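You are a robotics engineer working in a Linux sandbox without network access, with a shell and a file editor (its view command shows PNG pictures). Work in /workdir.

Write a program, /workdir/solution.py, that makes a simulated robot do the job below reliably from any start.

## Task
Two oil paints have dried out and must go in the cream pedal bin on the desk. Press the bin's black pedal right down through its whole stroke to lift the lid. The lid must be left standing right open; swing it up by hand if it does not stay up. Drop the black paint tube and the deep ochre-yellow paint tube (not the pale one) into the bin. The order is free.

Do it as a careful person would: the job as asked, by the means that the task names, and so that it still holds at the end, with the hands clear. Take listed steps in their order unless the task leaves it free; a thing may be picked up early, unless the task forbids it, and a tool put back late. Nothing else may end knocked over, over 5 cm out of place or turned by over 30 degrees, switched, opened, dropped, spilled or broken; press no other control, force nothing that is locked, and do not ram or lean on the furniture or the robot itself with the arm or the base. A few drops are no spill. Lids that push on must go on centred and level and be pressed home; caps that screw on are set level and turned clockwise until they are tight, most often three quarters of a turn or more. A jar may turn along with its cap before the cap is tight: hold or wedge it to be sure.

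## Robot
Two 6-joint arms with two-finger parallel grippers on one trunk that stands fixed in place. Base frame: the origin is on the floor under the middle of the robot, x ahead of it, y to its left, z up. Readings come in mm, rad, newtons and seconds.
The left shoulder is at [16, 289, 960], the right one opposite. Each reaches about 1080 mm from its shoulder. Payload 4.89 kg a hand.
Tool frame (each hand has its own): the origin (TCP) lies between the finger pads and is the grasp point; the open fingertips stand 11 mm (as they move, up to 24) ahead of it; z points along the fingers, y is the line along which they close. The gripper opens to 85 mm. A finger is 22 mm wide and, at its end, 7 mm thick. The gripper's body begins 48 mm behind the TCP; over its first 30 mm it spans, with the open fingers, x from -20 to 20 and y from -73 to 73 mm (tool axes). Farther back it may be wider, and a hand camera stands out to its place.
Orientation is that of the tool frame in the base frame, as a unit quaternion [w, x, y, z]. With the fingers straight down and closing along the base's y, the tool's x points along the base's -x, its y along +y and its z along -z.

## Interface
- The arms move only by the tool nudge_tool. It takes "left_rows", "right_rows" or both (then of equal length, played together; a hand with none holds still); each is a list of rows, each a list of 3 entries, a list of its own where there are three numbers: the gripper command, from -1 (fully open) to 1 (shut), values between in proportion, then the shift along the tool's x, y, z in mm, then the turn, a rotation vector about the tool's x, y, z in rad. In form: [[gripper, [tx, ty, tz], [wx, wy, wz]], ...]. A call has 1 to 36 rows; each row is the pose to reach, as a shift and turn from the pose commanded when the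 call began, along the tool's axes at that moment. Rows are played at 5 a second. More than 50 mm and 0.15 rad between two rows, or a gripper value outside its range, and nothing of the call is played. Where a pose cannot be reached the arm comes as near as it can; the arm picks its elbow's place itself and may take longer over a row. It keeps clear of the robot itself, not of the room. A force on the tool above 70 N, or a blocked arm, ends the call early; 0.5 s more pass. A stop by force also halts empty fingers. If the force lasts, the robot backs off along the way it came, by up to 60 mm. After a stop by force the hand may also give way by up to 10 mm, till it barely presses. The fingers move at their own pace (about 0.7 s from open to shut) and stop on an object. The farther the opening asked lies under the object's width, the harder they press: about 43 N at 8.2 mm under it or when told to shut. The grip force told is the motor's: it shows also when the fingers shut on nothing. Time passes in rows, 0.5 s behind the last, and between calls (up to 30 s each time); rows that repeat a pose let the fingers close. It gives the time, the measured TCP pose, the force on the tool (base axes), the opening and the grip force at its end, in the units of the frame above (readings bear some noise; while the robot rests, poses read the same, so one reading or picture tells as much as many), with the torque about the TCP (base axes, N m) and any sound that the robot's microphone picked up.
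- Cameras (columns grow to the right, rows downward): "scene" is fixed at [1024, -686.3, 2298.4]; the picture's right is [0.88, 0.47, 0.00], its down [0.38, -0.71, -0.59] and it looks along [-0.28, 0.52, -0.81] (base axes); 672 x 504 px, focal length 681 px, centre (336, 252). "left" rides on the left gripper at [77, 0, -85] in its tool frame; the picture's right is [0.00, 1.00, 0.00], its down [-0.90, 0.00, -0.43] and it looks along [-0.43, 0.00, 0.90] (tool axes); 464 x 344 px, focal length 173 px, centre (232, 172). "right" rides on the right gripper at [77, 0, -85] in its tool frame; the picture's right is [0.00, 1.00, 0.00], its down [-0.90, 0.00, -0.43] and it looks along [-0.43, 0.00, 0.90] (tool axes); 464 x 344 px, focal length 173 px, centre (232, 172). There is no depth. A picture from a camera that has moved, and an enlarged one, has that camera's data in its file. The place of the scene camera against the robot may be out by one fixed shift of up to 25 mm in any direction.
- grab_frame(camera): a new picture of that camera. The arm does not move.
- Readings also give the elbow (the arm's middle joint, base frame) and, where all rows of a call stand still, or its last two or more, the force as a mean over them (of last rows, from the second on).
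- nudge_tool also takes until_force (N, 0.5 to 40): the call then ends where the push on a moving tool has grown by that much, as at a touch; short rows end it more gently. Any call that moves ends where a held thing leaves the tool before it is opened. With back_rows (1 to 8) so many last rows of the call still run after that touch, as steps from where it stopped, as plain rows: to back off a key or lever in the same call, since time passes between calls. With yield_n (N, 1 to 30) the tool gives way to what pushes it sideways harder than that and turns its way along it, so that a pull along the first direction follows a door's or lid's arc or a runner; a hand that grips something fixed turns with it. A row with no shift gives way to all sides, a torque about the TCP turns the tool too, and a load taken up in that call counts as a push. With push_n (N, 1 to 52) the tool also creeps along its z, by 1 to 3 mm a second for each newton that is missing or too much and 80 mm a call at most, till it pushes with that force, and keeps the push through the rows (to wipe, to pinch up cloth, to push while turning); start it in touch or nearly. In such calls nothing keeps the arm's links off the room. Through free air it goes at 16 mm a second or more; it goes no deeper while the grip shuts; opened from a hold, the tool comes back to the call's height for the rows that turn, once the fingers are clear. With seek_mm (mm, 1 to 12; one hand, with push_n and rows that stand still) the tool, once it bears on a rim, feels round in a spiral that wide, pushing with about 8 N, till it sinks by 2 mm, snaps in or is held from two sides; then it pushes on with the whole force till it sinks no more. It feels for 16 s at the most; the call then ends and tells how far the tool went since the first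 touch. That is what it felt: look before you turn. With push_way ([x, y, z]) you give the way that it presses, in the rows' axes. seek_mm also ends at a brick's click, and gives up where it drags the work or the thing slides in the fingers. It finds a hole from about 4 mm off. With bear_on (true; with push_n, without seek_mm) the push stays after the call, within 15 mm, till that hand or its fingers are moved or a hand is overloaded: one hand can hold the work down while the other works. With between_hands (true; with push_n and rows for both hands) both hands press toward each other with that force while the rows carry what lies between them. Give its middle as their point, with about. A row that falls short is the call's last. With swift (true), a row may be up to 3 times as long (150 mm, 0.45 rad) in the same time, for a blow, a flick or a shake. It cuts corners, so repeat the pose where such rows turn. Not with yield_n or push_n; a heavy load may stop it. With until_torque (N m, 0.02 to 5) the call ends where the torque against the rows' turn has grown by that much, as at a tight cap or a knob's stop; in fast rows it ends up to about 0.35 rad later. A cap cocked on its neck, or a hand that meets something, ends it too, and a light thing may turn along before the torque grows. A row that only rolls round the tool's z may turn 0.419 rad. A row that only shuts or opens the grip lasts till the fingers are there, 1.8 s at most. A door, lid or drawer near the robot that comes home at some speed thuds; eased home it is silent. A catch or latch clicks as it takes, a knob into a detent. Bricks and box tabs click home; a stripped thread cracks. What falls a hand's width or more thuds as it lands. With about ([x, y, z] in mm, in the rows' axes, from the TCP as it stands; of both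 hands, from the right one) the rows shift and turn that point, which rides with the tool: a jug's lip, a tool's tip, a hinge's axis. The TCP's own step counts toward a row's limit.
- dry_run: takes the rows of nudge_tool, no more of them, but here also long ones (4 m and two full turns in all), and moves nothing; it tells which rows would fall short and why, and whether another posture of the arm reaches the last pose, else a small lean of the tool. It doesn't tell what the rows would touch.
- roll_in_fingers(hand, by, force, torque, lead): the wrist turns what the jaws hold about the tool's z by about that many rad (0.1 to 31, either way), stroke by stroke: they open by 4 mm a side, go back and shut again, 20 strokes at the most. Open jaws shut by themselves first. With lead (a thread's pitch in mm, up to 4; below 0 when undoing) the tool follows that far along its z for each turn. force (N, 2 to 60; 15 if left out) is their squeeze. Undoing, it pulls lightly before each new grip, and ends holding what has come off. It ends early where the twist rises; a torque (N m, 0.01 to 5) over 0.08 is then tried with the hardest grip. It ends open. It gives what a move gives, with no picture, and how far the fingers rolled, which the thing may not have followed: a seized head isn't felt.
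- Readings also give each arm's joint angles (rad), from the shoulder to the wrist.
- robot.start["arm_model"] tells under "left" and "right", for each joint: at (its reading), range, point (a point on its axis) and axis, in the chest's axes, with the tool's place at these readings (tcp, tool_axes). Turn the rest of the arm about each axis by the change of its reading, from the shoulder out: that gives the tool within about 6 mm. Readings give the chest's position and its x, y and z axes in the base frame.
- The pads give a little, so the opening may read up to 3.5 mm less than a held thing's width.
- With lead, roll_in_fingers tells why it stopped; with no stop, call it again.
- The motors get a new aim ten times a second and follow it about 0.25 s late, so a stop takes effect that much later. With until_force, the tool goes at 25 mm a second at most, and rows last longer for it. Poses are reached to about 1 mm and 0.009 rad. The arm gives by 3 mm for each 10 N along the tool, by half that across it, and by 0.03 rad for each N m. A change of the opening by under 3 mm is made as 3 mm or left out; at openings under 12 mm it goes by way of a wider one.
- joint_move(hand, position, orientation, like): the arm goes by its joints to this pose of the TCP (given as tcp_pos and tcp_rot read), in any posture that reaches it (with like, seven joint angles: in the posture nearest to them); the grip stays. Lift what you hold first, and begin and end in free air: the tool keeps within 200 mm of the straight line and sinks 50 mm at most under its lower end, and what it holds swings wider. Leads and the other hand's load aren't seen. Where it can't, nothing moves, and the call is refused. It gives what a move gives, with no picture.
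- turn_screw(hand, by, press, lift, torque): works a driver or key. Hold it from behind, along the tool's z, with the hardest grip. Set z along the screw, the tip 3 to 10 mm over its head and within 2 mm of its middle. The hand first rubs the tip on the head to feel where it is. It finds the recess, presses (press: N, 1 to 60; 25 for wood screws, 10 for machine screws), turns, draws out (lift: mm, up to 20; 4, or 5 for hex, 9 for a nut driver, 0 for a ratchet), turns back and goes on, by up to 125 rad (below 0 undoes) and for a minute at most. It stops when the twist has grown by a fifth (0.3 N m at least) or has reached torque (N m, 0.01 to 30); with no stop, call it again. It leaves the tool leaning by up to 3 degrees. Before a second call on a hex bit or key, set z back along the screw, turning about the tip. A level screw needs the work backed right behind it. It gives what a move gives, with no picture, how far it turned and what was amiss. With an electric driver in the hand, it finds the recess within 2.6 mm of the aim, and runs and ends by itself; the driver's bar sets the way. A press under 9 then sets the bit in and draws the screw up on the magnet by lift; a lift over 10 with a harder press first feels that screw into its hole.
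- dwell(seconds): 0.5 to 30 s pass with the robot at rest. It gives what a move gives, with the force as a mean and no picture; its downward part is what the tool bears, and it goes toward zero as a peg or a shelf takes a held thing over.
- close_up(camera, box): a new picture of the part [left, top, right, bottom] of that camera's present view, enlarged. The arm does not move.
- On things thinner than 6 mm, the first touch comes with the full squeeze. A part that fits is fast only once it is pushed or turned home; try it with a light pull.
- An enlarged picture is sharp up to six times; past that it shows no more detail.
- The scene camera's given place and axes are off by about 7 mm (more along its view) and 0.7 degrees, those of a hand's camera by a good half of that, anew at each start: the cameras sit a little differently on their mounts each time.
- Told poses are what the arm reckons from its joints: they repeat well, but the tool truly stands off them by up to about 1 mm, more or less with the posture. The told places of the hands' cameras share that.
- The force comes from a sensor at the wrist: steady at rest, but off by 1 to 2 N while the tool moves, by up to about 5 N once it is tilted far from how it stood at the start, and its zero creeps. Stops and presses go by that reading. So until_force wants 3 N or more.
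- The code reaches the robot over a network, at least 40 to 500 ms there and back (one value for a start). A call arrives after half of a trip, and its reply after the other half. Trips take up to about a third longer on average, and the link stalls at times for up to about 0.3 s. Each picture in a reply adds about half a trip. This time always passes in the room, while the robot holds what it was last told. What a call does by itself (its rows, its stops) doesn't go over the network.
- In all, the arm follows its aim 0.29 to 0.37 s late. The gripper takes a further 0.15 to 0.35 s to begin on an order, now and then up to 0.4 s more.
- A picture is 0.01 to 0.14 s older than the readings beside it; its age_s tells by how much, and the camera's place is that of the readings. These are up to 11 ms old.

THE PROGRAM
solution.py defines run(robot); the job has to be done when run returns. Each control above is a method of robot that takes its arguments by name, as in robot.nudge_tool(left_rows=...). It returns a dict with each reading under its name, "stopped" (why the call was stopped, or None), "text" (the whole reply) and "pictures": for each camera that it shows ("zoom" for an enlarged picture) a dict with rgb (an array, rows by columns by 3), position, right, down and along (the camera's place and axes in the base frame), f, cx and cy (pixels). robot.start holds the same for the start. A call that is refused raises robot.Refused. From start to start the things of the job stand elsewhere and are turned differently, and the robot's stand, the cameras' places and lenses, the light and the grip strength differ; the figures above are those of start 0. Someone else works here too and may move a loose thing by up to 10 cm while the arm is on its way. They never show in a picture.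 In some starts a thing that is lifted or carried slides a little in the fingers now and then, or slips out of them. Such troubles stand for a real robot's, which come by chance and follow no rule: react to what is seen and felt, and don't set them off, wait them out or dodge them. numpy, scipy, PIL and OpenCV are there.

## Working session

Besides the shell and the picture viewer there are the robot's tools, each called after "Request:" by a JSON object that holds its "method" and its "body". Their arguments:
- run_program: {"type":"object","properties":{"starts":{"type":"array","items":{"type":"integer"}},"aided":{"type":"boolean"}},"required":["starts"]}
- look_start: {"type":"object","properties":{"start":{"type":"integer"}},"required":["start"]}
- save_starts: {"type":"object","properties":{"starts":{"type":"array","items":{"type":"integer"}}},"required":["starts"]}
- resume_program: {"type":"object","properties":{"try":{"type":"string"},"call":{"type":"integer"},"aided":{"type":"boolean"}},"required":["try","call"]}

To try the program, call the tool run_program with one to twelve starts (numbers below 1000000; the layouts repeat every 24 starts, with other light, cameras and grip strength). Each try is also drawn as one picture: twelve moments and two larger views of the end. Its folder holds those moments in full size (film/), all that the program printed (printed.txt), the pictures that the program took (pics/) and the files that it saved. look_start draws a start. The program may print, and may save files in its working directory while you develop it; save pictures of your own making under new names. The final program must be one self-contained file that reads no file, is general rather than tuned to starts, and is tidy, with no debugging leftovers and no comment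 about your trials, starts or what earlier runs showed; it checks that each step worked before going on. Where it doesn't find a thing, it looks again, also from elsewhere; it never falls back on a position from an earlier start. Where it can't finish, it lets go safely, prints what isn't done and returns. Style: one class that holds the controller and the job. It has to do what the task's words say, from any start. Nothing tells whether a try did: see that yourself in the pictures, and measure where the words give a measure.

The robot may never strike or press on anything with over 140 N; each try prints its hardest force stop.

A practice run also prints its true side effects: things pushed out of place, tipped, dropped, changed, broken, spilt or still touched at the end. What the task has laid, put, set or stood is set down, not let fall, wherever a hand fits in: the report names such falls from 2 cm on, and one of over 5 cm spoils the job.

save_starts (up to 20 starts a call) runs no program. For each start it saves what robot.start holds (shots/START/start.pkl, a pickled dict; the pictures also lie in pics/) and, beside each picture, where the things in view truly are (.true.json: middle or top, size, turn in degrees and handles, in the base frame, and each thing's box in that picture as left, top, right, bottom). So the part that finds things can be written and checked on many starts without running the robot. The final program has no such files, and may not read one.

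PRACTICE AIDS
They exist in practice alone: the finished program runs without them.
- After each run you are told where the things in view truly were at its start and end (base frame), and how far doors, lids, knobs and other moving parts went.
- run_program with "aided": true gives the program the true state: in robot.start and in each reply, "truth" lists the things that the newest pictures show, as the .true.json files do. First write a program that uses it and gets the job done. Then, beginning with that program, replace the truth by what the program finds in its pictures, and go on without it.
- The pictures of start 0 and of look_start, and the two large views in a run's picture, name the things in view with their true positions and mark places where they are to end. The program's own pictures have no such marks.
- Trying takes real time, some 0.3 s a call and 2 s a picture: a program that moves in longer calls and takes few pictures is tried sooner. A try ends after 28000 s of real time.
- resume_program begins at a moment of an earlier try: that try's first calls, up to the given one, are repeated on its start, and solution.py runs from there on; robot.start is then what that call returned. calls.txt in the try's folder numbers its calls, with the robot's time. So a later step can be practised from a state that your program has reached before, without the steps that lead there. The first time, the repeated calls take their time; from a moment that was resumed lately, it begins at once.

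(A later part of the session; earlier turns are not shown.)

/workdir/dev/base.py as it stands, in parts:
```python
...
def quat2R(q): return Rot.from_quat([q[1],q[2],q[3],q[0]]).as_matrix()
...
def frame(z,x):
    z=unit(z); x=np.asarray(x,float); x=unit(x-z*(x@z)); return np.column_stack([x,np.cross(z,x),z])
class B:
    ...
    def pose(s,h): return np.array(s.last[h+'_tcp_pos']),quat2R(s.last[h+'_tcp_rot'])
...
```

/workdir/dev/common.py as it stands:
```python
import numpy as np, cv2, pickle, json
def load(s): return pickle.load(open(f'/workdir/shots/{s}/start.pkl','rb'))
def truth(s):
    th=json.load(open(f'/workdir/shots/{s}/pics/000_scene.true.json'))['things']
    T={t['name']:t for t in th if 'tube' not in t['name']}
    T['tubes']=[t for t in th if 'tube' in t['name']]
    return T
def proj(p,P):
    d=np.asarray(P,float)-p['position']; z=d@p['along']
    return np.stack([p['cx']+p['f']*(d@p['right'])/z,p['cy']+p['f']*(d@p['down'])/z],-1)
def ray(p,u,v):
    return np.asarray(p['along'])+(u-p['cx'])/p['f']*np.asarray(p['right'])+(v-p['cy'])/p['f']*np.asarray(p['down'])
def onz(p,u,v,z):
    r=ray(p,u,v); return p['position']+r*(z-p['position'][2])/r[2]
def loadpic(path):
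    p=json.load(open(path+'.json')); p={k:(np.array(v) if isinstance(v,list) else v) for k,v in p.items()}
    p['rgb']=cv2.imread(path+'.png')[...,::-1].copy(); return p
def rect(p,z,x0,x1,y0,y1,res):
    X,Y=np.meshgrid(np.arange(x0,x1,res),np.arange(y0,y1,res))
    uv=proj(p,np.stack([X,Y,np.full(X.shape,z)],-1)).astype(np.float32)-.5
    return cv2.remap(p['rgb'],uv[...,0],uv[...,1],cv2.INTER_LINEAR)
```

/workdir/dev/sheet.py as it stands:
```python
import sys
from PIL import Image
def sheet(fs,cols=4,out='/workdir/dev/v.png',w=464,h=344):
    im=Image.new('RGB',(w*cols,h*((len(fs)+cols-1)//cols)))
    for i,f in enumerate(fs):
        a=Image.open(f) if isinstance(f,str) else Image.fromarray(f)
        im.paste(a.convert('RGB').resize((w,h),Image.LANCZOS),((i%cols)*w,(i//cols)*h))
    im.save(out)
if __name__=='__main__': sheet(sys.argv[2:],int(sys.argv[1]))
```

View /workdir/dev/v.png

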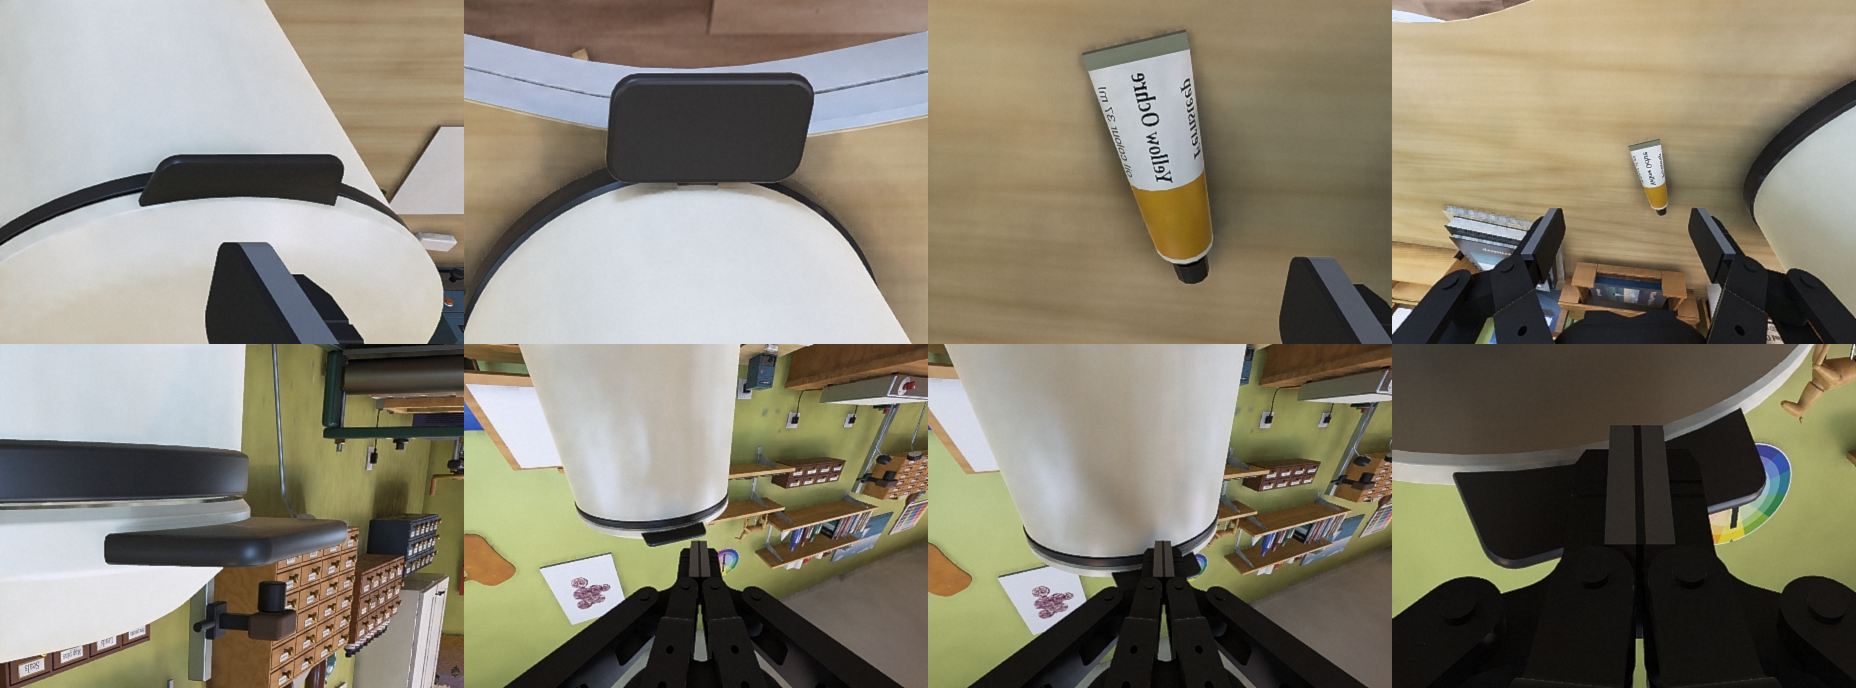

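```bash
cd /workdir/dev; cat > meas.py <<'E'
from common import *
from sheet import sheet
D='/workdir/runs/006_start0/pics/'
def plane(p,o,a,b,ra,rb,res,g=10):
    A,Bq=np.meshgrid(np.arange(*ra,res),np.arange(*rb,res))
    uv=proj(p,np.array(o)+A[...,None]*np.array(a)+Bq[...,None]*np.array(b)).astype(np.float32)-.5
    im=cv2.remap(p['rgb'],uv[...,0],uv[...,1],cv2.INTER_CUBIC)
    im=(255*(im/255.)**.7).astype(np.uint8)
    for t in range(ra[0],ra[1],g):
        x=int((t-ra[0])/res);im[::4,x]=(255,0,0);cv2.putText(im,str(t),(x,10),0,.33,(0,0,255))
    for t in range(rb[0],rb[1],g):
        y=int((t-rb[0])/res);im[y,::4]=(255,0,0);cv2.putText(im,str(t),(0,y),0,.33,(0,0,255))
    return im
ims=[plane(loadpic(D+'002_zoom'),[810,50,1137],[0,1,0],[-1,0,0],(-70,70),(90,190),.2),
plane(loadpic(D+'003_zoom'),[810,50,824],[0,1,0],[-1,0,0],(-70,70),(90,190),.2)]
a=np.radians(-162);e=np.array([np.cos(a),np.sin(a),0]);n=np.array([-np.sin(a),np.cos(a),0])
ims.append(plane(loadpic(D+'006_zoom'),[842,-187,792],e,n,(-70,70),(-50,50),.2))
p=loadpic(D+'011_zoom');c=np.array([810,50,0]);d=(p['position']-c)*[1,1,0];L=np.linalg.norm(d);d/=L
t=np.arccos(126/L);r=np.array([d[0]*np.cos(t)+d[1]*np.sin(t),-d[0]*np.sin(t)+d[1]*np.cos(t),0])
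ims.append(plane(p,c,r,[0,0,1],(50,190),(1080,1180),.2))
sheet(ims,2,w=700,h=500)
E
python3 meas.py
```

```text
(no output)
```

View /workdir/dev/v.png

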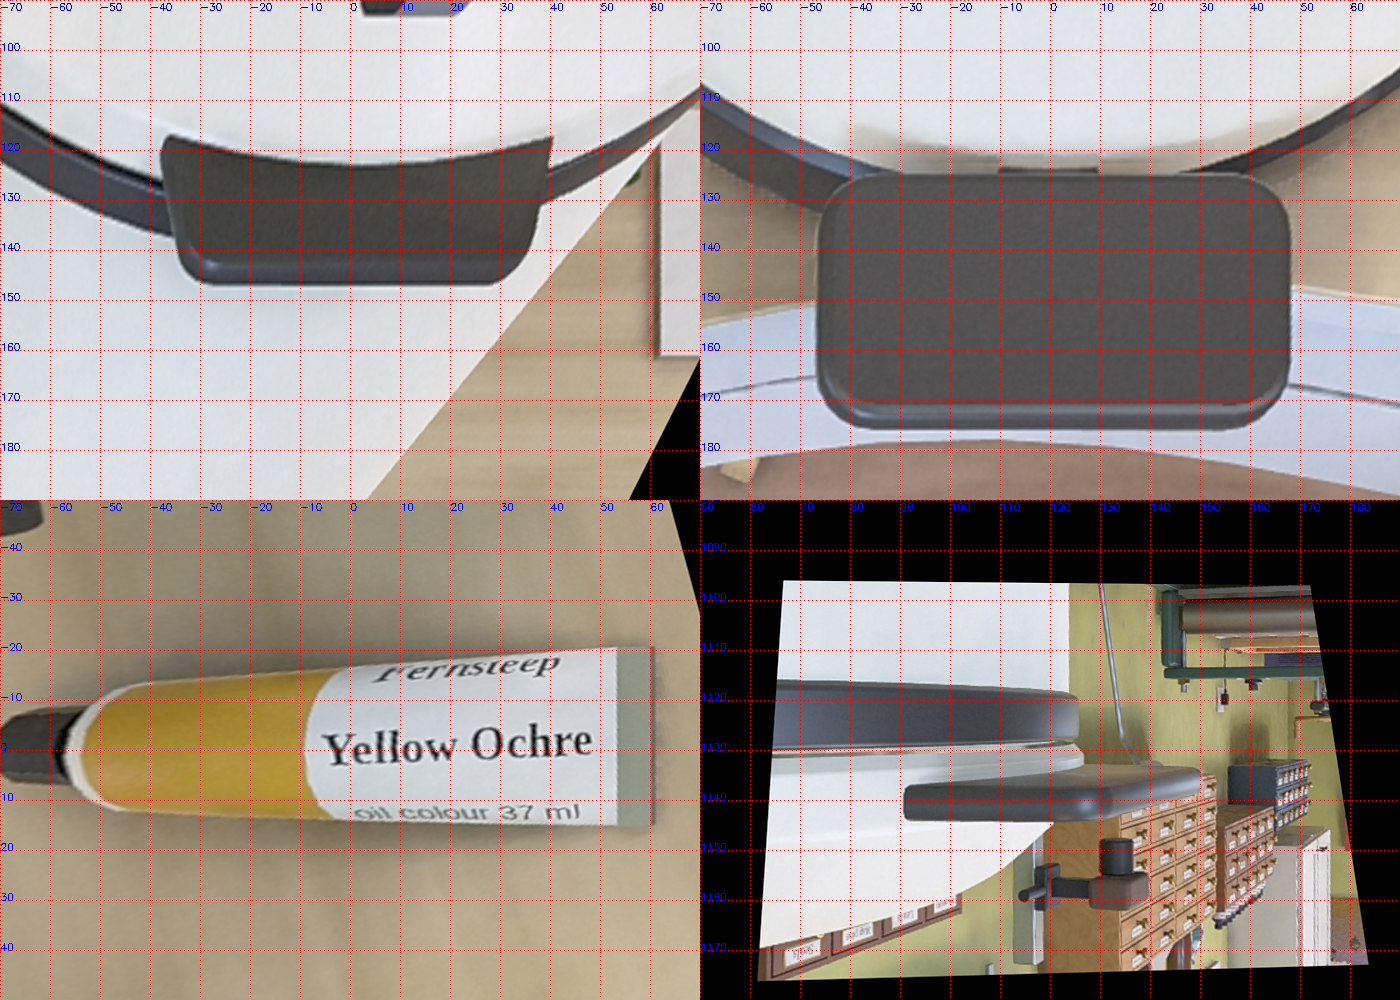

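```bash
cd /workdir/dev; cat > p1_geometry.py <<'E'
"""Open the pedal bin on the desk and drop the black and the ochre paint tube into it.

Lengths are in mm and angles in rad. Places are in the base frame, unless they are said to be in
the tool's frame or in the bin's (x towards the pedal, origin on the floor under its middle).
"""
from collections import namedtuple

import cv2
import numpy as np
from scipy.spatial.transform import Rotation

X, Y, UP = np.eye(3)
HANDS = ("left", "right")
OTHER = {"left": "right", "right": "left"}
MIRROR = {"left": np.array([1, 1, 1]), "right": np.array([1, -1, 1])}

# The left arm; the right one is its mirror image.
SHOULDER = np.array([60.0, 420.0, 960.0])
UPPER_ARM, FOREARM, WRIST_SIDE, WRIST_AHEAD, HAND_LENGTH = 425.0, 392.0, 134.0, 100.0, 242.0
JOINT_LOW = np.array([-2.8, -1.5, 0.14, -1.0, 0.3, -3.0])
JOINT_HIGH = np.array([2.8, 1.85, 2.75, 4.6, 2.8, 3.0])
FULL_OPENING = 85.0
HAND_CAMERA = np.array([77.0, 0.0, -85.0])

# Balls that cover the arm: offset to the side, way along upper arm, forearm and wrist; radius.
ARM_BALLS = np.array(
    [[0, 0, 0, 0, 68], [-70, 0, 0, 0, 62], [-148, 0, 0, 0, 68]]
    + [[-138, s, 0, 0, 54] for s in (85, 170, 255, 340)]
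    + [[-148, 425, 0, 0, 68], [-75, 425, 0, 0, 62], [-15, 425, 10, 0, 62]]
    + [[-7, 425, s, 0, 47] for s in (85, 145, 205, 265, 325)]
    + [[3, 425, 392, 0, 52], [-65, 425, 392, 0, 44], [-134, 425, 392, -10, 52],
       [-134, 425, 392, 50, 44]], float)
INNER_BALLS = 15
# Balls that cover wrist, gripper body, camera and the box opposite to it, in the tool's frame.
BODY_BALLS = np.array(
    [[0, 0, -252, 52], [0, 0, -200, 45], [0, 0, -160, 44], [0, 0, -120, 43], [0, 0, -82, 42],
     [82, 0, -92, 23], [55, 0, -105, 16], [-46, 0, -72, 26]], float)

DESK_Z = 780.0
BIN_RADIUS, RIM_Z = 126.0, 1125.0
HINGE = np.array([-125.0, 0.0, 1129.0])
LID_RADIUS, LID_DOME, TAB_REACH, TAB_STEP = 125.0, 34.0, 273.0, 3.0
LID_BY_PEDAL, LID_OPEN = np.radians(68), np.radians(94)
PEDAL_TOP, PEDAL_STROKE = np.array([151.0, 0.0, 824.0]), 26.0
TUBE_WIDTH = 28.0

Bin = namedtuple("Bin", "place turn")
Tube = namedtuple("Tube", "place turn score")
Stroke = namedtuple("Stroke", "cost hand joints")


def unit(v):
    return v / np.linalg.norm(v, axis=-1, keepdims=True)


def dot(a, b):
    return (a * b).sum(-1, keepdims=True)


def heading(turn, rise=0.0):
    """Unit vectors, turned about the vertical from x and raised above the level."""
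    turn, rise = np.broadcast_arrays(turn, rise)
    return np.stack([np.cos(turn) * np.cos(rise), np.sin(turn) * np.cos(rise), np.sin(rise)], -1)


def rotation(vector):
    vector = np.asarray(vector, float)
    return Rotation.from_rotvec(vector.reshape(-1, 3)).as_matrix().reshape(vector.shape + (3,))


def apply(axes, v):
    return (axes * np.asarray(v)[..., None, :]).sum(-1)


def tool_axes(z, roll):
    """Axes of a tool that points along z; with no roll its x points as low as it can."""
    x = unit(z * z[..., 2:] - UP)
    return np.stack([x, np.cross(z, x), z], -1) @ rotation(np.asarray(roll)[..., None] * UP)


def from_bin(pose, points):
    return pose.place + np.asarray(points, float) @ rotation(pose.turn * UP).T


def into_bin(pose, points):
    return (points - pose.place) @ rotation(pose.turn * UP)


def on_lid(angle, out, across=0.0, above=0.0):
    """A point of the lid in the bin's frame: out from the hinge, across, above its underside."""
    angle, out, across, above = np.broadcast_arrays(angle, out, across, above)
    c, s = np.cos(angle), np.sin(angle)
    return HINGE + np.stack([out * c - above * s, across, out * s + above * c], -1)


def tip_reach(opening):
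    """How far the fingertips stand ahead of the TCP."""
    return np.sqrt(57.15 ** 2 - (opening / 2 - 5.5) ** 2) - 32.9


def leading_tip(axes, way, opening=0.0):
    """The corner of the fingertips that is foremost along way, from the TCP, in base axes."""
    lean = np.clip(8 * apply(np.swapaxes(axes, -1, -2), way), -1, 1)
    return apply(axes, lean * [11, opening / 2 + 7, 0] + tip_reach(opening) * UP)


def finger_balls(opening):
    """Balls that cover the linkages (first four) and the fingers, in the tool's frame."""
    half, tip = opening / 2, tip_reach(opening)
    balls = [[0, 40 + half / 4, -58, 25], [0, half + 18, tip - 52, 21],
             [0, half + 4, tip - 28, 13], [0, half + 3, tip - 10, 12]]
    return np.array([[x, s * y, z, r] for x, y, z, r in balls for s in (1, -1)], float)


def forward(hand, joints):
    """TCP, tool axes and the centres of ARM_BALLS at these joint angles."""
    pan, lift, elbow, pitch, swivel, roll = np.moveaxis(np.asarray(joints), -1, 0)[..., None]
    ahead, side = np.cos(pan) * X - np.sin(pan) * Y, np.sin(pan) * X + np.cos(pan) * Y
    upper, fore, wrist = (np.sin(a) * ahead + np.cos(a) * UP
                          for a in (lift, lift + elbow, lift + elbow - pitch + np.pi / 2))
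    z = -np.cos(swivel) * side - np.sin(swivel) * np.cross(wrist, side)
    x = np.sin(roll) * np.cross(z, wrist) - np.cos(roll) * wrist
    links = np.stack([side, upper, fore, wrist], -2)
    tcp = SHOULDER + [-WRIST_SIDE, UPPER_ARM, FOREARM, WRIST_AHEAD] @ links + HAND_LENGTH * z
    balls = SHOULDER + ARM_BALLS[:, :4] @ links
    tcp, x, z, balls = (v * MIRROR[hand] for v in (tcp, x, z, balls))
    return tcp, np.stack([x, np.cross(z, x), z], -1), balls


def inverse(hand, tcp, axes):
    """Joint angles for these poses, with the elbow up; NaN where they are out of reach."""
    tcp, x, z = np.broadcast_arrays(*(v * MIRROR[hand] for v in (tcp, axes[..., 0], axes[..., 2])))
    centre = tcp - HAND_LENGTH * z - SHOULDER
    cx, cy = centre[..., :1], centre[..., 1:2]
    with np.errstate(invalid="ignore", divide="ignore"):
        pan = -np.arctan2(cy, cx) - np.arcsin(WRIST_SIDE / np.hypot(cx, cy))
        ahead, side = np.cos(pan) * X - np.sin(pan) * Y, np.sin(pan) * X + np.cos(pan) * Y
        swivel = np.arccos(-dot(z, side))
        wrist = unit(np.cross(z, side))
        out, high = (dot(centre - WRIST_AHEAD * wrist, v) for v in (ahead, UP))
        elbow = np.arccos((out ** 2 + high ** 2 - UPPER_ARM ** 2 - FOREARM ** 2)
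                          / (2 * UPPER_ARM * FOREARM))
        lift = np.arctan2(out, high) - np.arctan2(FOREARM * np.sin(elbow),
                                                  UPPER_ARM + FOREARM * np.cos(elbow))
        pitch = lift + elbow + np.arctan2(wrist[..., 2:], dot(wrist, ahead))
        pitch = (pitch + 1.35) % (2 * np.pi) - 1.35
        roll = np.arctan2(dot(x, np.cross(z, wrist)), -dot(x, wrist))
    joints = np.concatenate([pan, lift, elbow, pitch, swivel, roll], -1)
    return np.where(within_limits(joints)[..., None], joints, np.nan)


def within_limits(joints):
    return ((joints >= JOINT_LOW) & (joints <= JOINT_HIGH)).all(-1)


def cover(hand, joints, hand_balls):
    """Centres and radii of the balls that cover an arm with its hand."""
    tcp, axes, arm = forward(hand, joints)
    centres = tcp[..., None, :] + hand_balls[:, :3] @ np.swapaxes(axes, -1, -2)
    return np.concatenate([arm, centres], -2), np.concatenate([ARM_BALLS[:, 4], hand_balls[:, 3]])


def beyond(*excess):
    """Signed distance from a convex solid, given how far each of its bounds is exceeded."""
    excess = np.stack(np.broadcast_arrays(*excess))
    return np.linalg.norm(np.maximum(excess, 0), axis=0) + np.minimum(excess.max(0), 0)


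def bin_distance(pose, lid, points):
    """Distances of points from the bin's body, its lid and its pedal."""
    x, y, z = np.moveaxis(into_bin(pose, points), -1, 0)
    body = beyond(np.hypot(x, y) - BIN_RADIUS, z - RIM_Z)
    pedal = beyond(abs(x - PEDAL_TOP[0]) - 24, abs(y) - 48, z - PEDAL_TOP[2])
    x, z = x - HINGE[0], z - HINGE[2]
    out, above = x * np.cos(lid) + z * np.sin(lid), z * np.cos(lid) - x * np.sin(lid)
    radial = np.hypot(out - LID_RADIUS, y)
    dome = LID_DOME - 20 * np.minimum(radial / LID_RADIUS, 1) ** 4
    disc = beyond(radial - LID_RADIUS, -above, above - dome)
    tab = beyond(abs(out - TAB_REACH + 15) - 15, abs(y) - 38, abs(above - TAB_STEP - 3) - 3)
    return body, np.minimum(disc, tab), pedal
E
cat > ov.py <<'E'
from common import *
from p1_geometry import *
from sheet import sheet
from base import frame,quat2R
d=load(0)
for h in HANDS:
    q=np.delete(d[h+'_joint angles'],2);p,R,_=forward(h,q);print(p.round(1),d[h+'_tcp_pos'],np.abs(R-quat2R(d[h+'_tcp_rot'])).max(),inverse(h,p,R)-q)
def draw(path,items,off=(0,0,0)):
    p=loadpic(path);im=(255*(p['rgb']/255.)**.6).astype(np.uint8)
    for h,q,w in items:
        c,r=cover(h,q,np.vstack([BODY_BALLS,finger_balls(w)]));c=c+off
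        for a,b in zip(c,r):
            z=(a-p['position'])@p['along'];cv2.circle(im,tuple(proj(p,a).astype(int)),int(b*p['f']/z),(255,0,0),1)
    return im
az=np.radians(25);R=frame([np.cos(az),np.sin(az),-.1],[0,0,-1])
a=np.radians(25);RL=frame([np.sin(a),0,-np.cos(a)],[-1,0,0]);qL=inverse('left',np.array([652,49,821.]),RL)
qs={h:np.delete(d[h+'_joint angles'],2) for h in HANDS}
ims=[draw('../runs/003_start0/pics/001_zoom',[('right',qs['right'],85)]),
draw('../runs/005_start0/pics/029_zoom',[('right',inverse('right',np.array([640,-90,1370.]),R),85),('left',qL,0)]),
draw('../runs/005_start0/pics/031_zoom',[('right',inverse('right',np.array([799,40,1295.]),R),0)]),
draw('../runs/003_start0/pics/006_zoom',[('left',inverse('left',np.array([652,50,884.]),RL),0)])]
sheet(ims,2,w=672,h=504)
E
python3 ov.py
```

```text
[ 341.8  182.8 1479.5] [342.1, 182.8, 1479.5] 0.001525374989002595 [ 0.00000000e+00  2.08166817e-16 -3.33066907e-16  0.00000000e+00
  0.00000000e+00  0.00000000e+00]
[ 363.2 -135.7 1478.9] [363.0, -136.3, 1479.1] 0.001999244952057333 [nan nan nan nan nan nan]
```

View /workdir/dev/v.png

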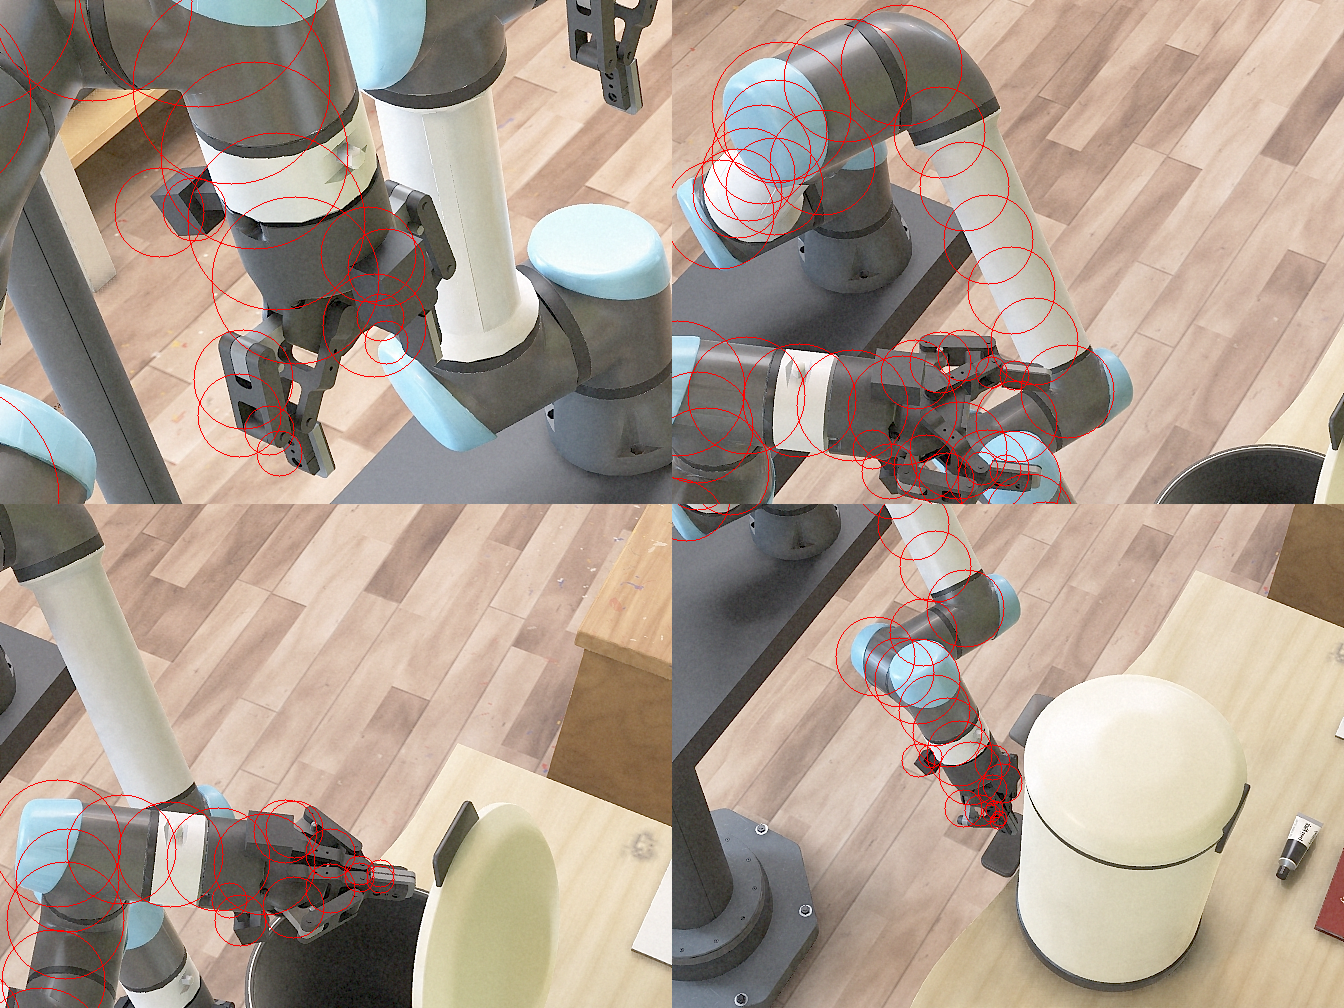

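```bash
cd /workdir/dev; python3 - <<'E'
from common import *
print(onz(load(0)['pictures']['scene'],103,240,800),onz(load(2)['pictures']['scene'],1916-1344,197,800),onz(load(1)['pictures']['scene'],856-672,190,800))
p=load(5)['pictures']['scene']
for u,v in((1975-1344,535-504),(1950-1344,570-504)):
    r=ray(p,u,v);t=-(p['position'][1])/r[1];print('head',p['position']+t*r)
# do the fingers appear at the same pixels in all starts?
for s in range(0,24,2):
    o=[]
    for h in('left','right'):
        g=load(s)['pictures'][h]['rgb']
        o.append(g[195:260,140:330])
    globals().setdefault('L',[]).append(np.vstack(o))
im=np.vstack([np.hstack(L[i:i+4]) for i in(0,4,8)])
im=cv2.resize(im,None,fx=2,fy=2,interpolation=cv2.INTER_CUBIC)
for k in range(6): im[k*130+26,::3]=(255,0,0)
for k in range(4): im[::3,k*380+60]=(255,0,0);im[::3,k*380+316]=(255,0,0)
cv2.imwrite('v.png',im[...,::-1])
E
```

```text
[-74.80204649  15.7408956  800.        ] [-53.00878504 -13.53668672 800.        ] [-95.161987    20.47159174 800.        ]
head [-103.12087844    0.         1549.3897902 ]
head [ -68.83532007    0.         1477.02242084]
```

View /workdir/dev/v.png

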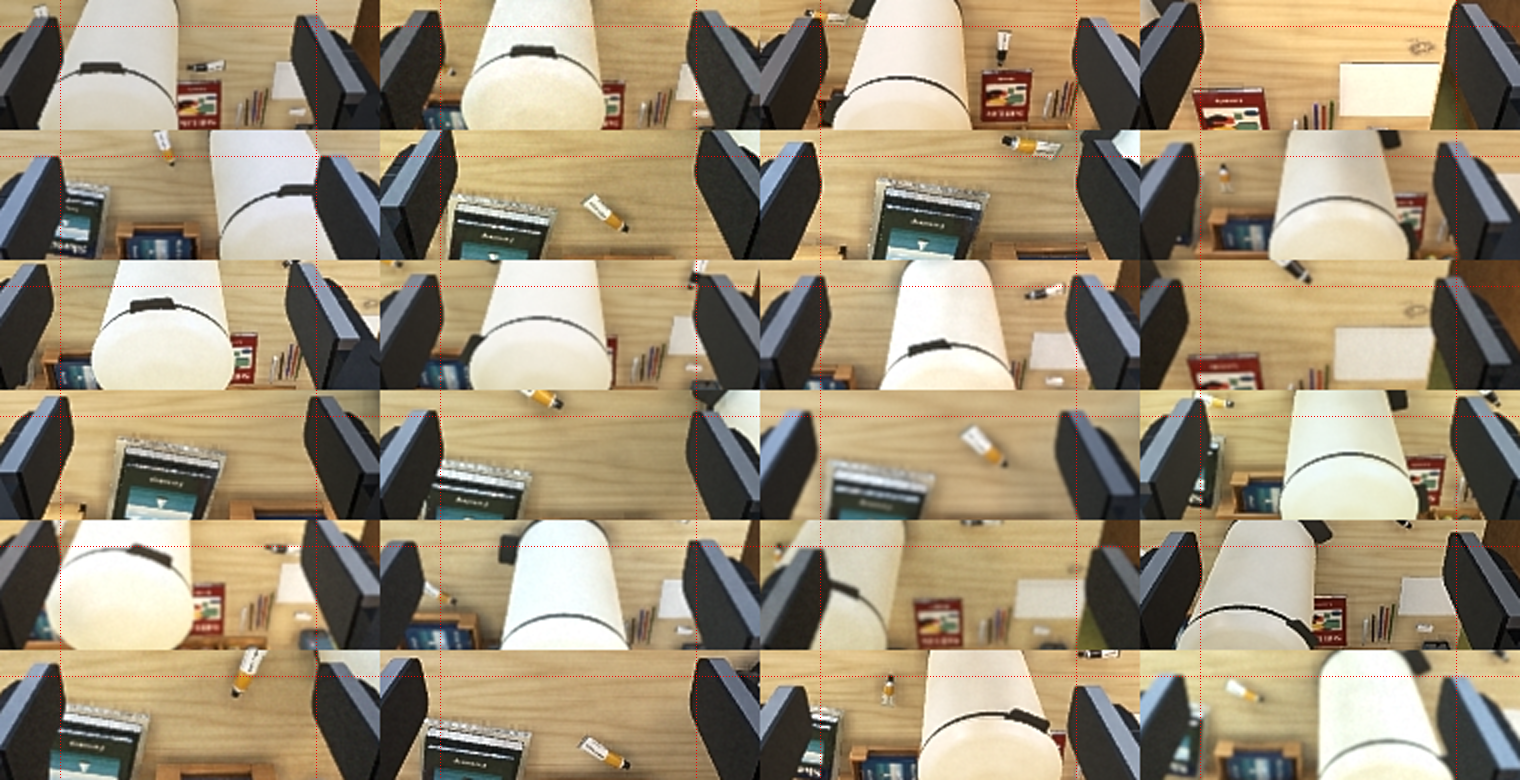

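```bash
cd /workdir/dev; sed -i 's/\[-46, 0, -72, 26\]/[-47, 0, -87, 29]/' p1_geometry.py; python3 - <<'E'
s=open('p1_geometry.py').read()
s=s.replace("DESK_Z = 780.0\n","NO_BALLS = np.zeros((0, 4))\nMAST_X, MAST_RADIUS = -80.0, 90.0\n\nDESK_Z = 780.0\n")
s=s.replace("TUBE_WIDTH = 28.0\n","TUBE_WIDTH, TUBE_OPENING = 28.0, 66.0\n")
s=s.replace("""def beyond(*excess):
    \"\"\"Signed distance from a convex solid, given how far each of its bounds is exceeded.\"\"\"
    excess = np.stack(np.broadcast_arrays(*excess))
    return np.linalg.norm(np.maximum(excess, 0), axis=0) + np.minimum(excess.max(0), 0)
""","""def ball_distance(points, centres, radii):
    \"\"\"Distance of points from the nearest of some balls.\"\"\"
    squares = (dot(points, points) - 2 * points @ np.swapaxes(centres, -1, -2)
               + (centres ** 2).sum(-1)[..., None, :])
    return (np.sqrt(abs(squares)) - radii).min(-1)


def beyond(*excess):
    \"\"\"Signed distance from a convex solid, given how far each of its bounds is exceeded.\"\"\"
    outside = np.sqrt(sum(np.maximum(e, 0) ** 2 for e in excess))
    return outside + np.minimum(np.maximum.reduce(excess), 0)
""")
open('p1_geometry.py','w').write(s)
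E
cat > p3_plan.py <<'E'


class PaintDisposal:
    """Plans and makes the moves of both arms, and does the job with them."""

    def __init__(self, robot):
        self.robot = robot
        self.readings = robot.start
        self.random = np.random.default_rng(0)
        self.opening = dict.fromkeys(HANDS, FULL_OPENING)
        self.load = dict.fromkeys(HANDS, NO_BALLS)
        self.bin = None
        self.lid = 0.0

    # ---------------------------------------------------------------- readings

    def joints(self, hand):
        return np.delete(self.readings[hand + "_joint angles"], 2)

    def pose(self, hand):
        w, x, y, z = self.readings[hand + "_tcp_rot"]
        return np.array(self.readings[hand + "_tcp_pos"]), Rotation.from_quat([x, y, z, w]).as_matrix()

    def hand_balls(self, hand):
        return np.vstack([BODY_BALLS, finger_balls(self.opening[hand]), self.load[hand]])

    # ---------------------------------------------------------------- planning

    def sample(self, count, *ranges):
        return [self.random.uniform(low, high, count) for low, high in ranges]

    def clearance(self, hand, joints, balls=None, lid=None, beside=None, pedal=True):
        """The least gap between an arm and the desk, the bin or the rest of the robot.

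        beside lists postures of the other arm to keep clear of, instead of its present one.
        """
        centres, radii = cover(hand, joints, self.hand_balls(hand) if balls is None else balls)
        gaps = [centres[..., 2] - DESK_Z,
                np.hypot(centres[..., 0] - MAST_X, centres[..., 1]) - MAST_RADIUS]
        if self.bin is not None:
            gaps += bin_distance(self.bin, self.lid if lid is None else lid, centres)[:2 + pedal]
        other = OTHER[hand]
        for posture in [self.joints(other)] if beside is None else beside:
            gaps.append(ball_distance(centres, *cover(other, posture, self.hand_balls(other))) - 25)
        gap = (np.minimum.reduce(gaps) - radii).min(-1)
        outer = slice(len(ARM_BALLS) + 2, None)
        own = ball_distance(centres[..., outer, :], centres[..., :INNER_BALLS, :], radii[:INNER_BALLS])
        return np.minimum(gap, (own - radii[outer]).min(-1))

    def best_stroke(self, hand, tcps, axes, cost, origin=None, least=10, ample=40, **scene):
        """Of many runs of poses (tcps[run, step]), the cheapest that is in reach and clear."""
        joints = inverse(hand, tcps, axes)
        origin = self.joints(hand) if origin is None else origin
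        smooth = (abs(np.diff(joints, axis=1)) < 0.9).all((1, 2)) & np.isfinite(joints).all((1, 2))
        slack = np.minimum(joints - JOINT_LOW, JOINT_HIGH - joints).min(1)
        cost = (cost + 0.25 * np.linalg.norm((joints[:, 0] - origin) * JOINT_WEIGHT, axis=-1)
                + (np.maximum(0.3 - slack, 0) ** 2).sum(-1) * 8)
        order = np.flatnonzero(smooth & np.isfinite(cost))
        order = order[np.argsort(cost[order])]
        best = None
        for start in range(0, len(order), 150):
            batch = order[start:start + 150]
            if best is not None and best.cost < cost[batch[0]]:
                break
            gap = self.clearance(hand, joints[batch], **scene).min(-1)
            total = cost[batch] + 3 * np.maximum(1 - gap / ample, 0) ** 2
            total[gap < least] = np.inf
            if total.min() < (np.inf if best is None else best.cost):
                best = Stroke(total.min(), hand, joints[batch[total.argmin()]])
        return best

    def route(self, hand, goal, toll=None):
        """Joint angles along a short and clear way to goal, or None; toll prices TCP places."""
        start = self.joints(hand)
        low, high = np.minimum(JOINT_LOW, start) - 1e-6, np.maximum(JOINT_HIGH, start) + 1e-6
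        ends = self.clearance(hand, np.array([start, goal]))

        def path(bends, count):
            t = np.linspace(0, 1, count)[:, None]
            return np.clip(start + t * (goal - start) + np.sin(np.pi * t * [1, 2, 3]) @ bends, low, high)

        def price(bends):
            joints = path(bends, 19)
            tcp = forward(hand, joints)[0]
            lack = np.maximum(1 - self.clearance(hand, joints[:, 1:-1]) / 65, 0)
            return (np.linalg.norm(np.diff(joints, axis=1) * JOINT_WEIGHT, axis=-1).sum(-1)
                    + np.linalg.norm(np.diff(tcp, axis=1), axis=-1).sum(-1) / 500
                    + 20 * (lack ** 2).mean(-1) + 6 * lack.max(-1) ** 2
                    + (0 if toll is None else toll(tcp).mean(-1)))

        bends = np.zeros((3, 6))
        if toll is None and self.clearance(hand, path(bends, 60)).min() > min(50, ends.min() - 3):
            return path(bends, 60)
        for boldness in (0.25, 0.5, 0.8):
            bends, spread = np.zeros((3, 6)), boldness / np.array([[1], [2], [4]]) * np.ones(6)
            for _ in range(14):
                trials = bends + spread * self.random.normal(size=(60, 3, 6))
                trials[0] = bends
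                elite = trials[np.argsort(price(trials))[:8]]
                bends, spread = elite.mean(0), 0.5 * spread + 0.5 * elite.std(0)
            if self.clearance(hand, path(bends, 90)).min() > min(20, ends.min() - 5):
                return path(bends, 90)
        return None

    def plan_view(self, hand, target, turn, spread, rises, distances, **scene):
        """A pose in which the hand points at target, from about the direction turn."""
        off, rise, distance, roll = self.sample(1500, (-spread, spread), rises, distances, (-np.pi, np.pi))
        back = heading(turn + off, rise)
        tcps = target + back * distance[:, None]
        cost = 0.5 * (off / spread) ** 2 + (distance - distances[0]) / 300
        return self.best_stroke(hand, tcps[:, None], tool_axes(-back, roll)[:, None], cost,
                                least=45, ample=100, **scene)

    def plan_press(self, hand, beside=None):
        """Poses of the shut hand: clear of the pedal, over it, on it and at the end of its stroke."""
        lean, tilt, roll, across = self.sample(2500, (-1.4, 1.4), (0.3, 1.1), (-np.pi, np.pi), (-20, 20))
        axes = tool_axes(-heading(self.bin.turn + lean, np.pi / 2 - tilt), roll)
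        touch = from_bin(self.bin, PEDAL_TOP + 3 * X + across[:, None] * Y) - leading_tip(axes, -UP)
        tcps = np.stack([touch + 40 * UP - 45 * axes[..., 2], touch + 20 * UP, touch,
                         touch - (PEDAL_STROKE + 8) * UP], 1)
        return self.best_stroke(hand, tcps, axes[:, None], tilt ** 2 + (across / 40) ** 2, least=14,
                                balls=bare_hand(0), lid=0.0, beside=beside, pedal=False)

    def plan_swing(self, hand, by_tab, beside=None):
        """Poses of the shut hand that swing the lid right open, by its tab or by its underside."""
        count = 5000
        off, veer, rise, dip, roll = self.sample(
            count, (-1.1, 1.1), (-0.4, 0.4), (-0.6, 0.5), (-0.3, 0.2), (-np.pi, np.pi))
        if by_tab:
            angles = np.radians([-5, -5, 0, 10, 20, 30, 40, 50, 60, 70, 78, 86, 94])
            out, across, above = np.full(count, TAB_REACH - 11), np.zeros(count), TAB_STEP
            off, rise = 0.7 * off, 0.4 * abs(rise)
            cost = off ** 2
        else:
            angles = np.radians([56, 56, 68, 78, 86, 94])
            (out, across), above = self.sample(count, (100, 228), (-85, 85)), 0.0
            cost = ((228 - out) / 110) ** 2 + (across / 110) ** 2 + 0.6 * (off ** 2 + rise ** 2)
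            cost[np.hypot(out - LID_RADIUS, across) > LID_RADIUS - 25] = np.inf
        share = (angles - angles[0]) / (angles[-1] - angles[0])
        z = heading(self.bin.turn + np.pi + off[:, None] + veer[:, None] * share,
                    rise[:, None] + dip[:, None] * share)
        axes = tool_axes(z, roll[:, None])
        push = heading(self.bin.turn + np.pi, np.pi / 2 - angles)
        spots = on_lid(angles, out[:, None], across[:, None], above)
        tcps = from_bin(self.bin, spots) - leading_tip(axes, push)
        tcps[:, 0] -= z[:, 0] * (60 if by_tab else 15)
        lids = np.maximum(angles, 0 if by_tab else LID_BY_PEDAL)[:, None]
        return self.best_stroke(hand, tcps, axes, cost + veer ** 2 + dip ** 2, balls=bare_hand(0),
                                lid=lids, beside=beside)

    def plan_grasp(self, hand, tube, beside=None):
        """Poses of the open hand: well over a tube, just over it and round it."""
        count = 9000
        grip, skew, pitch, cant = self.sample(count, (-30, 8), (-0.55, 0.55), (-1, 1), (-0.4, 0.4))
        easy = np.where(np.arange(count) < count // 2, 0.3, 1)
        grip, skew, cant = (grip + 12) * easy - 12, skew * easy, cant * easy
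        turn = tube.turn + skew + np.pi * self.random.integers(2, size=count)
        axes = (rotation(turn[:, None] * UP) @ rotation(cant[:, None] * X)
                @ rotation((np.pi + pitch)[:, None] * Y))
        z = axes[..., 2]
        tcp = tube.place + grip[:, None] * heading(tube.turn) - (tip_reach(TUBE_WIDTH) - 11) * z
        tcp[:, 2] = DESK_Z + grasp_height(axes)
        tcps = np.stack([tcp + 60 * UP - 55 * z, tcp + 30 * UP - 10 * z, tcp], 1)
        cost = pitch ** 2 + 5 * skew ** 2 + 10 * cant ** 2 + ((grip + 12) / 25) ** 2
        return self.best_stroke(hand, tcps, axes[:, None], cost, least=8, ample=35,
                                balls=bare_hand(TUBE_OPENING), beside=beside)

    def plan_drop(self, hand, load, origin=None, beside=None):
        """A pose that holds the load low over the bin's mouth, free to fall from the fingers."""
        turn, rise, cant, bearing, radius, height = self.sample(
            6000, (-2, 2), (-np.pi / 2, -0.05), (-0.25, 0.25), (-np.pi, np.pi), (0, 45), (35, 150))
        flip = np.pi * self.random.integers(2, size=len(turn))
        axes = tool_axes(heading(turn, rise), cant + flip)
        middle = self.bin.place + radius[:, None] * heading(bearing) + (RIM_Z + height)[:, None] * UP
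        tcps = middle - apply(axes, load[:, :3].mean(0))
        cost = (radius / 40) ** 2 + height / 120 + 0.3 * (rise + np.pi / 2) ** 2 + 3 * cant ** 2
        balls = np.vstack([BODY_BALLS, finger_balls(TUBE_OPENING), load])
        return self.best_stroke(hand, tcps[:, None], axes[:, None], cost, origin=origin, least=14,
                                balls=balls, beside=beside)

    def plan_rest(self, hand):
        """A pose in which the hand hangs at its own side, away from the work."""
        x, y, z, turn = self.sample(300, (250, 450), (380, 600), (1150, 1300), (-np.pi, np.pi))
        tcps = np.stack([x, y, z], -1) * MIRROR[hand]
        axes = rotation(turn[:, None] * UP) @ rotation(np.pi * Y)
        cost = ((x - 330) ** 2 + (y - 480) ** 2) / 100 ** 2
        return self.best_stroke(hand, tcps[:, None], axes[:, None], cost, least=40, ample=120)
E
cat >> p1_geometry.py <<'E'


def bare_hand(opening):
    """Balls that cover a hand, without the fingers that are meant to touch something."""
    return np.vstack([BODY_BALLS, finger_balls(opening)[:4]])


def grasp_height(axes):
    """The TCP's height over the desk at which fingers that shut on a tube just clear the desk."""
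    return 1.5 - np.minimum(*(leading_tip(axes, -UP, w)[..., 2] for w in (TUBE_WIDTH, TUBE_OPENING)))


def tube_balls(tube, tcp, axes):
    """Balls that cover a tube once it is gripped at this pose, in the tool's frame."""
    middle, axis = (tube.place - tcp) @ axes * [1, 0, 1], unit(heading(tube.turn) @ axes * [1, 0, 1])
    return np.array([[*(middle + s * axis), 24] for s in (-44, 0, 44)])
E
sed -i 's/^FULL_OPENING = 85.0/JOINT_WEIGHT = np.array([1.0, 1.0, 0.7, 0.5, 0.5, 0.3])\nFULL_OPENING = 85.0/' p1_geometry.py
cat > feas.py <<'E'
from common import *
import time
exec(open('p1_geometry.py').read()+open('p3_plan.py').read())
class R: pass
def gt(s):
    T=truth(s);c=np.array(T['rag bin']['centre'])*[1,1,0];d=np.array(T['rag bin pedal']['centre'])-c
    return Bin(c,np.arctan2(d[1],d[0])),[Tube(np.array(t['centre']),np.radians(t['yaw']),1) for t in T['tubes']]
f=lambda s:'  -  ' if s is None else '%5.2f'%s.cost
if __name__=='__main__':
  for s in range(24):
    r=R();r.start=load(s);j=PaintDisposal(r);j.bin,tubes=gt(s);t=time.time()
    o=f'{s:2d} '
    for h in HANDS:
        p=j.plan_press(h,beside=[]);w=j.plan_swing(OTHER[h],False,beside=[] if p is None else p.joints[[0,-1]])
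        o+=f'| press {h[0]} {f(p)} push {f(w)} tab {f(j.plan_swing(h,True,beside=[]))} '
    j.lid=LID_OPEN
    for tb in sorted(tubes,key=lambda t:-t.place[1]):
        o+='||'
        for h in HANDS:
            g=j.plan_grasp(h,tb,beside=[]);d=None
            if g:
                tcp,ax,_=forward(h,g.joints[-1]);d=j.plan_drop(h,tube_balls(tb,tcp,ax),g.joints[0],beside=[])
                o+=f' {h[0]} {f(g)} t{np.degrees(np.arccos(-ax[2,2])):2.0f} {f(d)}'
    print(o,'%.1f'%(time.time()-t))
E
python3 feas.py
```

```text
 0 | press l  1.27 push  0.91 tab  1.20 | press r  1.28 push  0.82 tab  1.38 || l  0.82 t17  0.85|| l  2.70 t52  0.95 r  0.26 t 5  1.04 1.1
 1 | press l  1.20 push  1.96 tab  1.38 | press r  1.11 push  0.93 tab   -   || l  0.30 t 1  0.88|| r  0.32 t 2  1.01 1.0
 2 | press l  1.30 push  0.81 tab  1.22 | press r  1.15 push  0.85 tab  1.63 || l  0.35 t 1  0.90|| r  0.48 t17  0.97 1.1
 3 | press l  1.29 push  0.90 tab  1.22 | press r  1.25 push  0.83 tab  1.20 || l  0.38 t 8  0.94 r  0.96 t41  0.89|| r  0.36 t14  0.85 1.1
 4 | press l  1.28 push  2.72 tab  2.26 | press r  1.08 push  1.33 tab   -   || l  0.36 t11  0.80|| l  1.80 t32  0.86 r  0.26 t 6  1.11 0.9
 5 | press l  1.23 push  0.92 tab  1.18 | press r  1.30 push  0.80 tab  1.24 || l  0.27 t 1  0.85|| r  0.61 t19  0.82 1.1
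 6 | press l  1.10 push  1.59 tab   -   | press r  1.34 push  1.98 tab  2.91 || l  0.17 t 1  1.25 r  0.28 t 2  0.84|| r  0.31 t 3  0.79 0.9
 7 | press l  1.30 push  1.10 tab  1.23 | press r  1.18 push  0.84 tab  1.77 || l  0.41 t17  0.72|| r  0.35 t 2  1.07 1.0
 8 | press l  1.30 push  1.05 tab  1.26 | press r  1.16 push  0.84 tab   -   || l  0.34 t 2  0.76|| l  5.95 t59  0.98 r  1.64 t45  0.96 0.9
 9 | press l  1.39 push   -   tab  2.45 | press r   -   push  1.03 tab   -   || l  1.31 t25  0.88|| l  0.72 t 8  0.93 0.7
10 | press l  1.26 push  1.81 tab  2.30 | press r  1.08 push  1.36 tab   -   || l  0.32 t 2  0.89|| r  0.21 t 1  1.15 0.9
11 | press l  1.27 push  1.63 tab   -   | press r  1.14 push  1.56 tab   -   || l  0.33 t 1  1.21 r  1.77 t37  1.12|| r  0.51 t20  1.05 0.7
12 | press l  1.28 push   -   tab  1.21 | press r  1.16 push  0.83 tab   -   || l  0.32 t 1  0.83|| r  0.32 t 5  1.37 0.9
13 | press l  1.15 push  0.90 tab  1.84 | press r  1.25 push  1.28 tab  1.25 || l  0.30 t10  0.99|| l  1.13 t36  0.89 r  0.29 t 5  1.04 1.0
14 | press l  1.11 push  1.85 tab   -   | press r  1.43 push  1.98 tab   -   || l  0.22 t 1  1.31 r  0.51 t18  0.79|| r  0.33 t 3  0.83 0.8
15 | press l  1.17 push  0.92 tab  1.59 | press r  1.26 push  1.15 tab  1.25 || l  0.23 t 1  0.91|| l  1.36 t38  0.91 r  0.32 t 7  0.97 1.0
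16 | press l  1.32 push  0.83 tab  1.28 | press r  1.17 push  0.85 tab  1.31 || l  0.30 t 1  0.85|| r  0.27 t 2  0.89 1.1
17 | press l  1.25 push  2.18 tab  1.36 | press r  1.69 push  0.99 tab   -   || l  0.31 t 1  0.89|| l  1.74 t20  0.81 r  0.26 t 5  1.33 0.9
18 | press l  1.36 push   -   tab   -   | press r  1.13 push  1.79 tab   -   || l  0.32 t 1  0.94|| r  0.80 t35  1.24 0.7
19 | press l  1.26 push  0.94 tab  1.22 | press r  1.20 push  0.84 tab  1.92 || l  0.30 t 1  0.87|| r  0.22 t 5  0.97 0.9
20 | press l  1.28 push  0.91 tab   -   | press r  1.23 push  0.98 tab  1.23 || l  0.30 t 1  1.07 r  3.33 t26  0.95|| r  0.29 t 4  0.90 0.9
21 | press l  1.26 push  2.22 tab   -   | press r  1.18 push   -   tab   -   || l  0.30 t 5  1.23 r  0.87 t33  1.22|| l  1.67 t41  0.82 r  0.30 t 9  1.45 0.6
22 | press l  1.26 push  1.43 tab   -   | press r  1.32 push  1.60 tab  2.29 || l  0.33 t 1  1.23 r  0.83 t35  0.92|| r  0.31 t 3  1.14 0.7
23 | press l  1.35 push   -   tab   -   | press r  1.23 push  2.52 tab   -   || l  0.25 t 1  1.55 r  1.04 t37  0.93|| r  0.38 t11  1.09 0.6
```

Request:
{"method": "save_starts", "body": {"starts": [24,25,26,27,28,29,30,31,32,33,34,35,36,37,38,39,40,41,42,43]}}

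```text
shots/24: start.pkl, pics/000_scene.true.json, pics/000_right.true.json, pics/000_left.true.json
shots/25: start.pkl, pics/000_scene.true.json, pics/000_right.true.json, pics/000_left.true.json
shots/26: start.pkl, pics/000_scene.true.json, pics/000_right.true.json, pics/000_left.true.json
shots/27: start.pkl, pics/000_scene.true.json, pics/000_right.true.json, pics/000_left.true.json
shots/28: start.pkl, pics/000_scene.true.json, pics/000_right.true.json, pics/000_left.true.json
shots/29: start.pkl, pics/000_scene.true.json, pics/000_right.true.json, pics/000_left.true.json
shots/30: start.pkl, pics/000_scene.true.json, pics/000_right.true.json, pics/000_left.true.json
shots/31: start.pkl, pics/000_scene.true.json, pics/000_right.true.json, pics/000_left.true.json
shots/32: start.pkl, pics/000_scene.true.json, pics/000_right.true.json, pics/000_left.true.json
shots/33: start.pkl, pics/000_scene.true.json, pics/000_right.true.json, pics/000_left.true.json
shots/34: start.pkl, pics/000_scene.true.json, pics/000_right.true.json, pics/000_left.true.json
shots/35: start.pkl, pics/000_scene.true.json, pics/000_right.true.json, pics/000_left.true.json
shots/36: start.pkl, pics/000_scene.true.json, pics/000_right.true.json, pics/000_left.true.json
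shots/37: start.pkl, pics/000_scene.true.json, pics/000_right.true.json, pics/000_left.true.json
shots/38: start.pkl, pics/000_scene.true.json, pics/000_right.true.json, pics/000_left.true.json
shots/39: start.pkl, pics/000_scene.true.json, pics/000_right.true.json, pics/000_left.true.json
shots/40: start.pkl, pics/000_scene.true.json, pics/000_right.true.json, pics/000_left.true.json
shots/41: start.pkl, pics/000_scene.true.json, pics/000_right.true.json, pics/000_left.true.json
shots/42: start.pkl, pics/000_scene.true.json, pics/000_right.true.json, pics/000_left.true.json
shots/43: start.pkl, pics/000_scene.true.json, pics/000_right.true.json, pics/000_left.true.json
```

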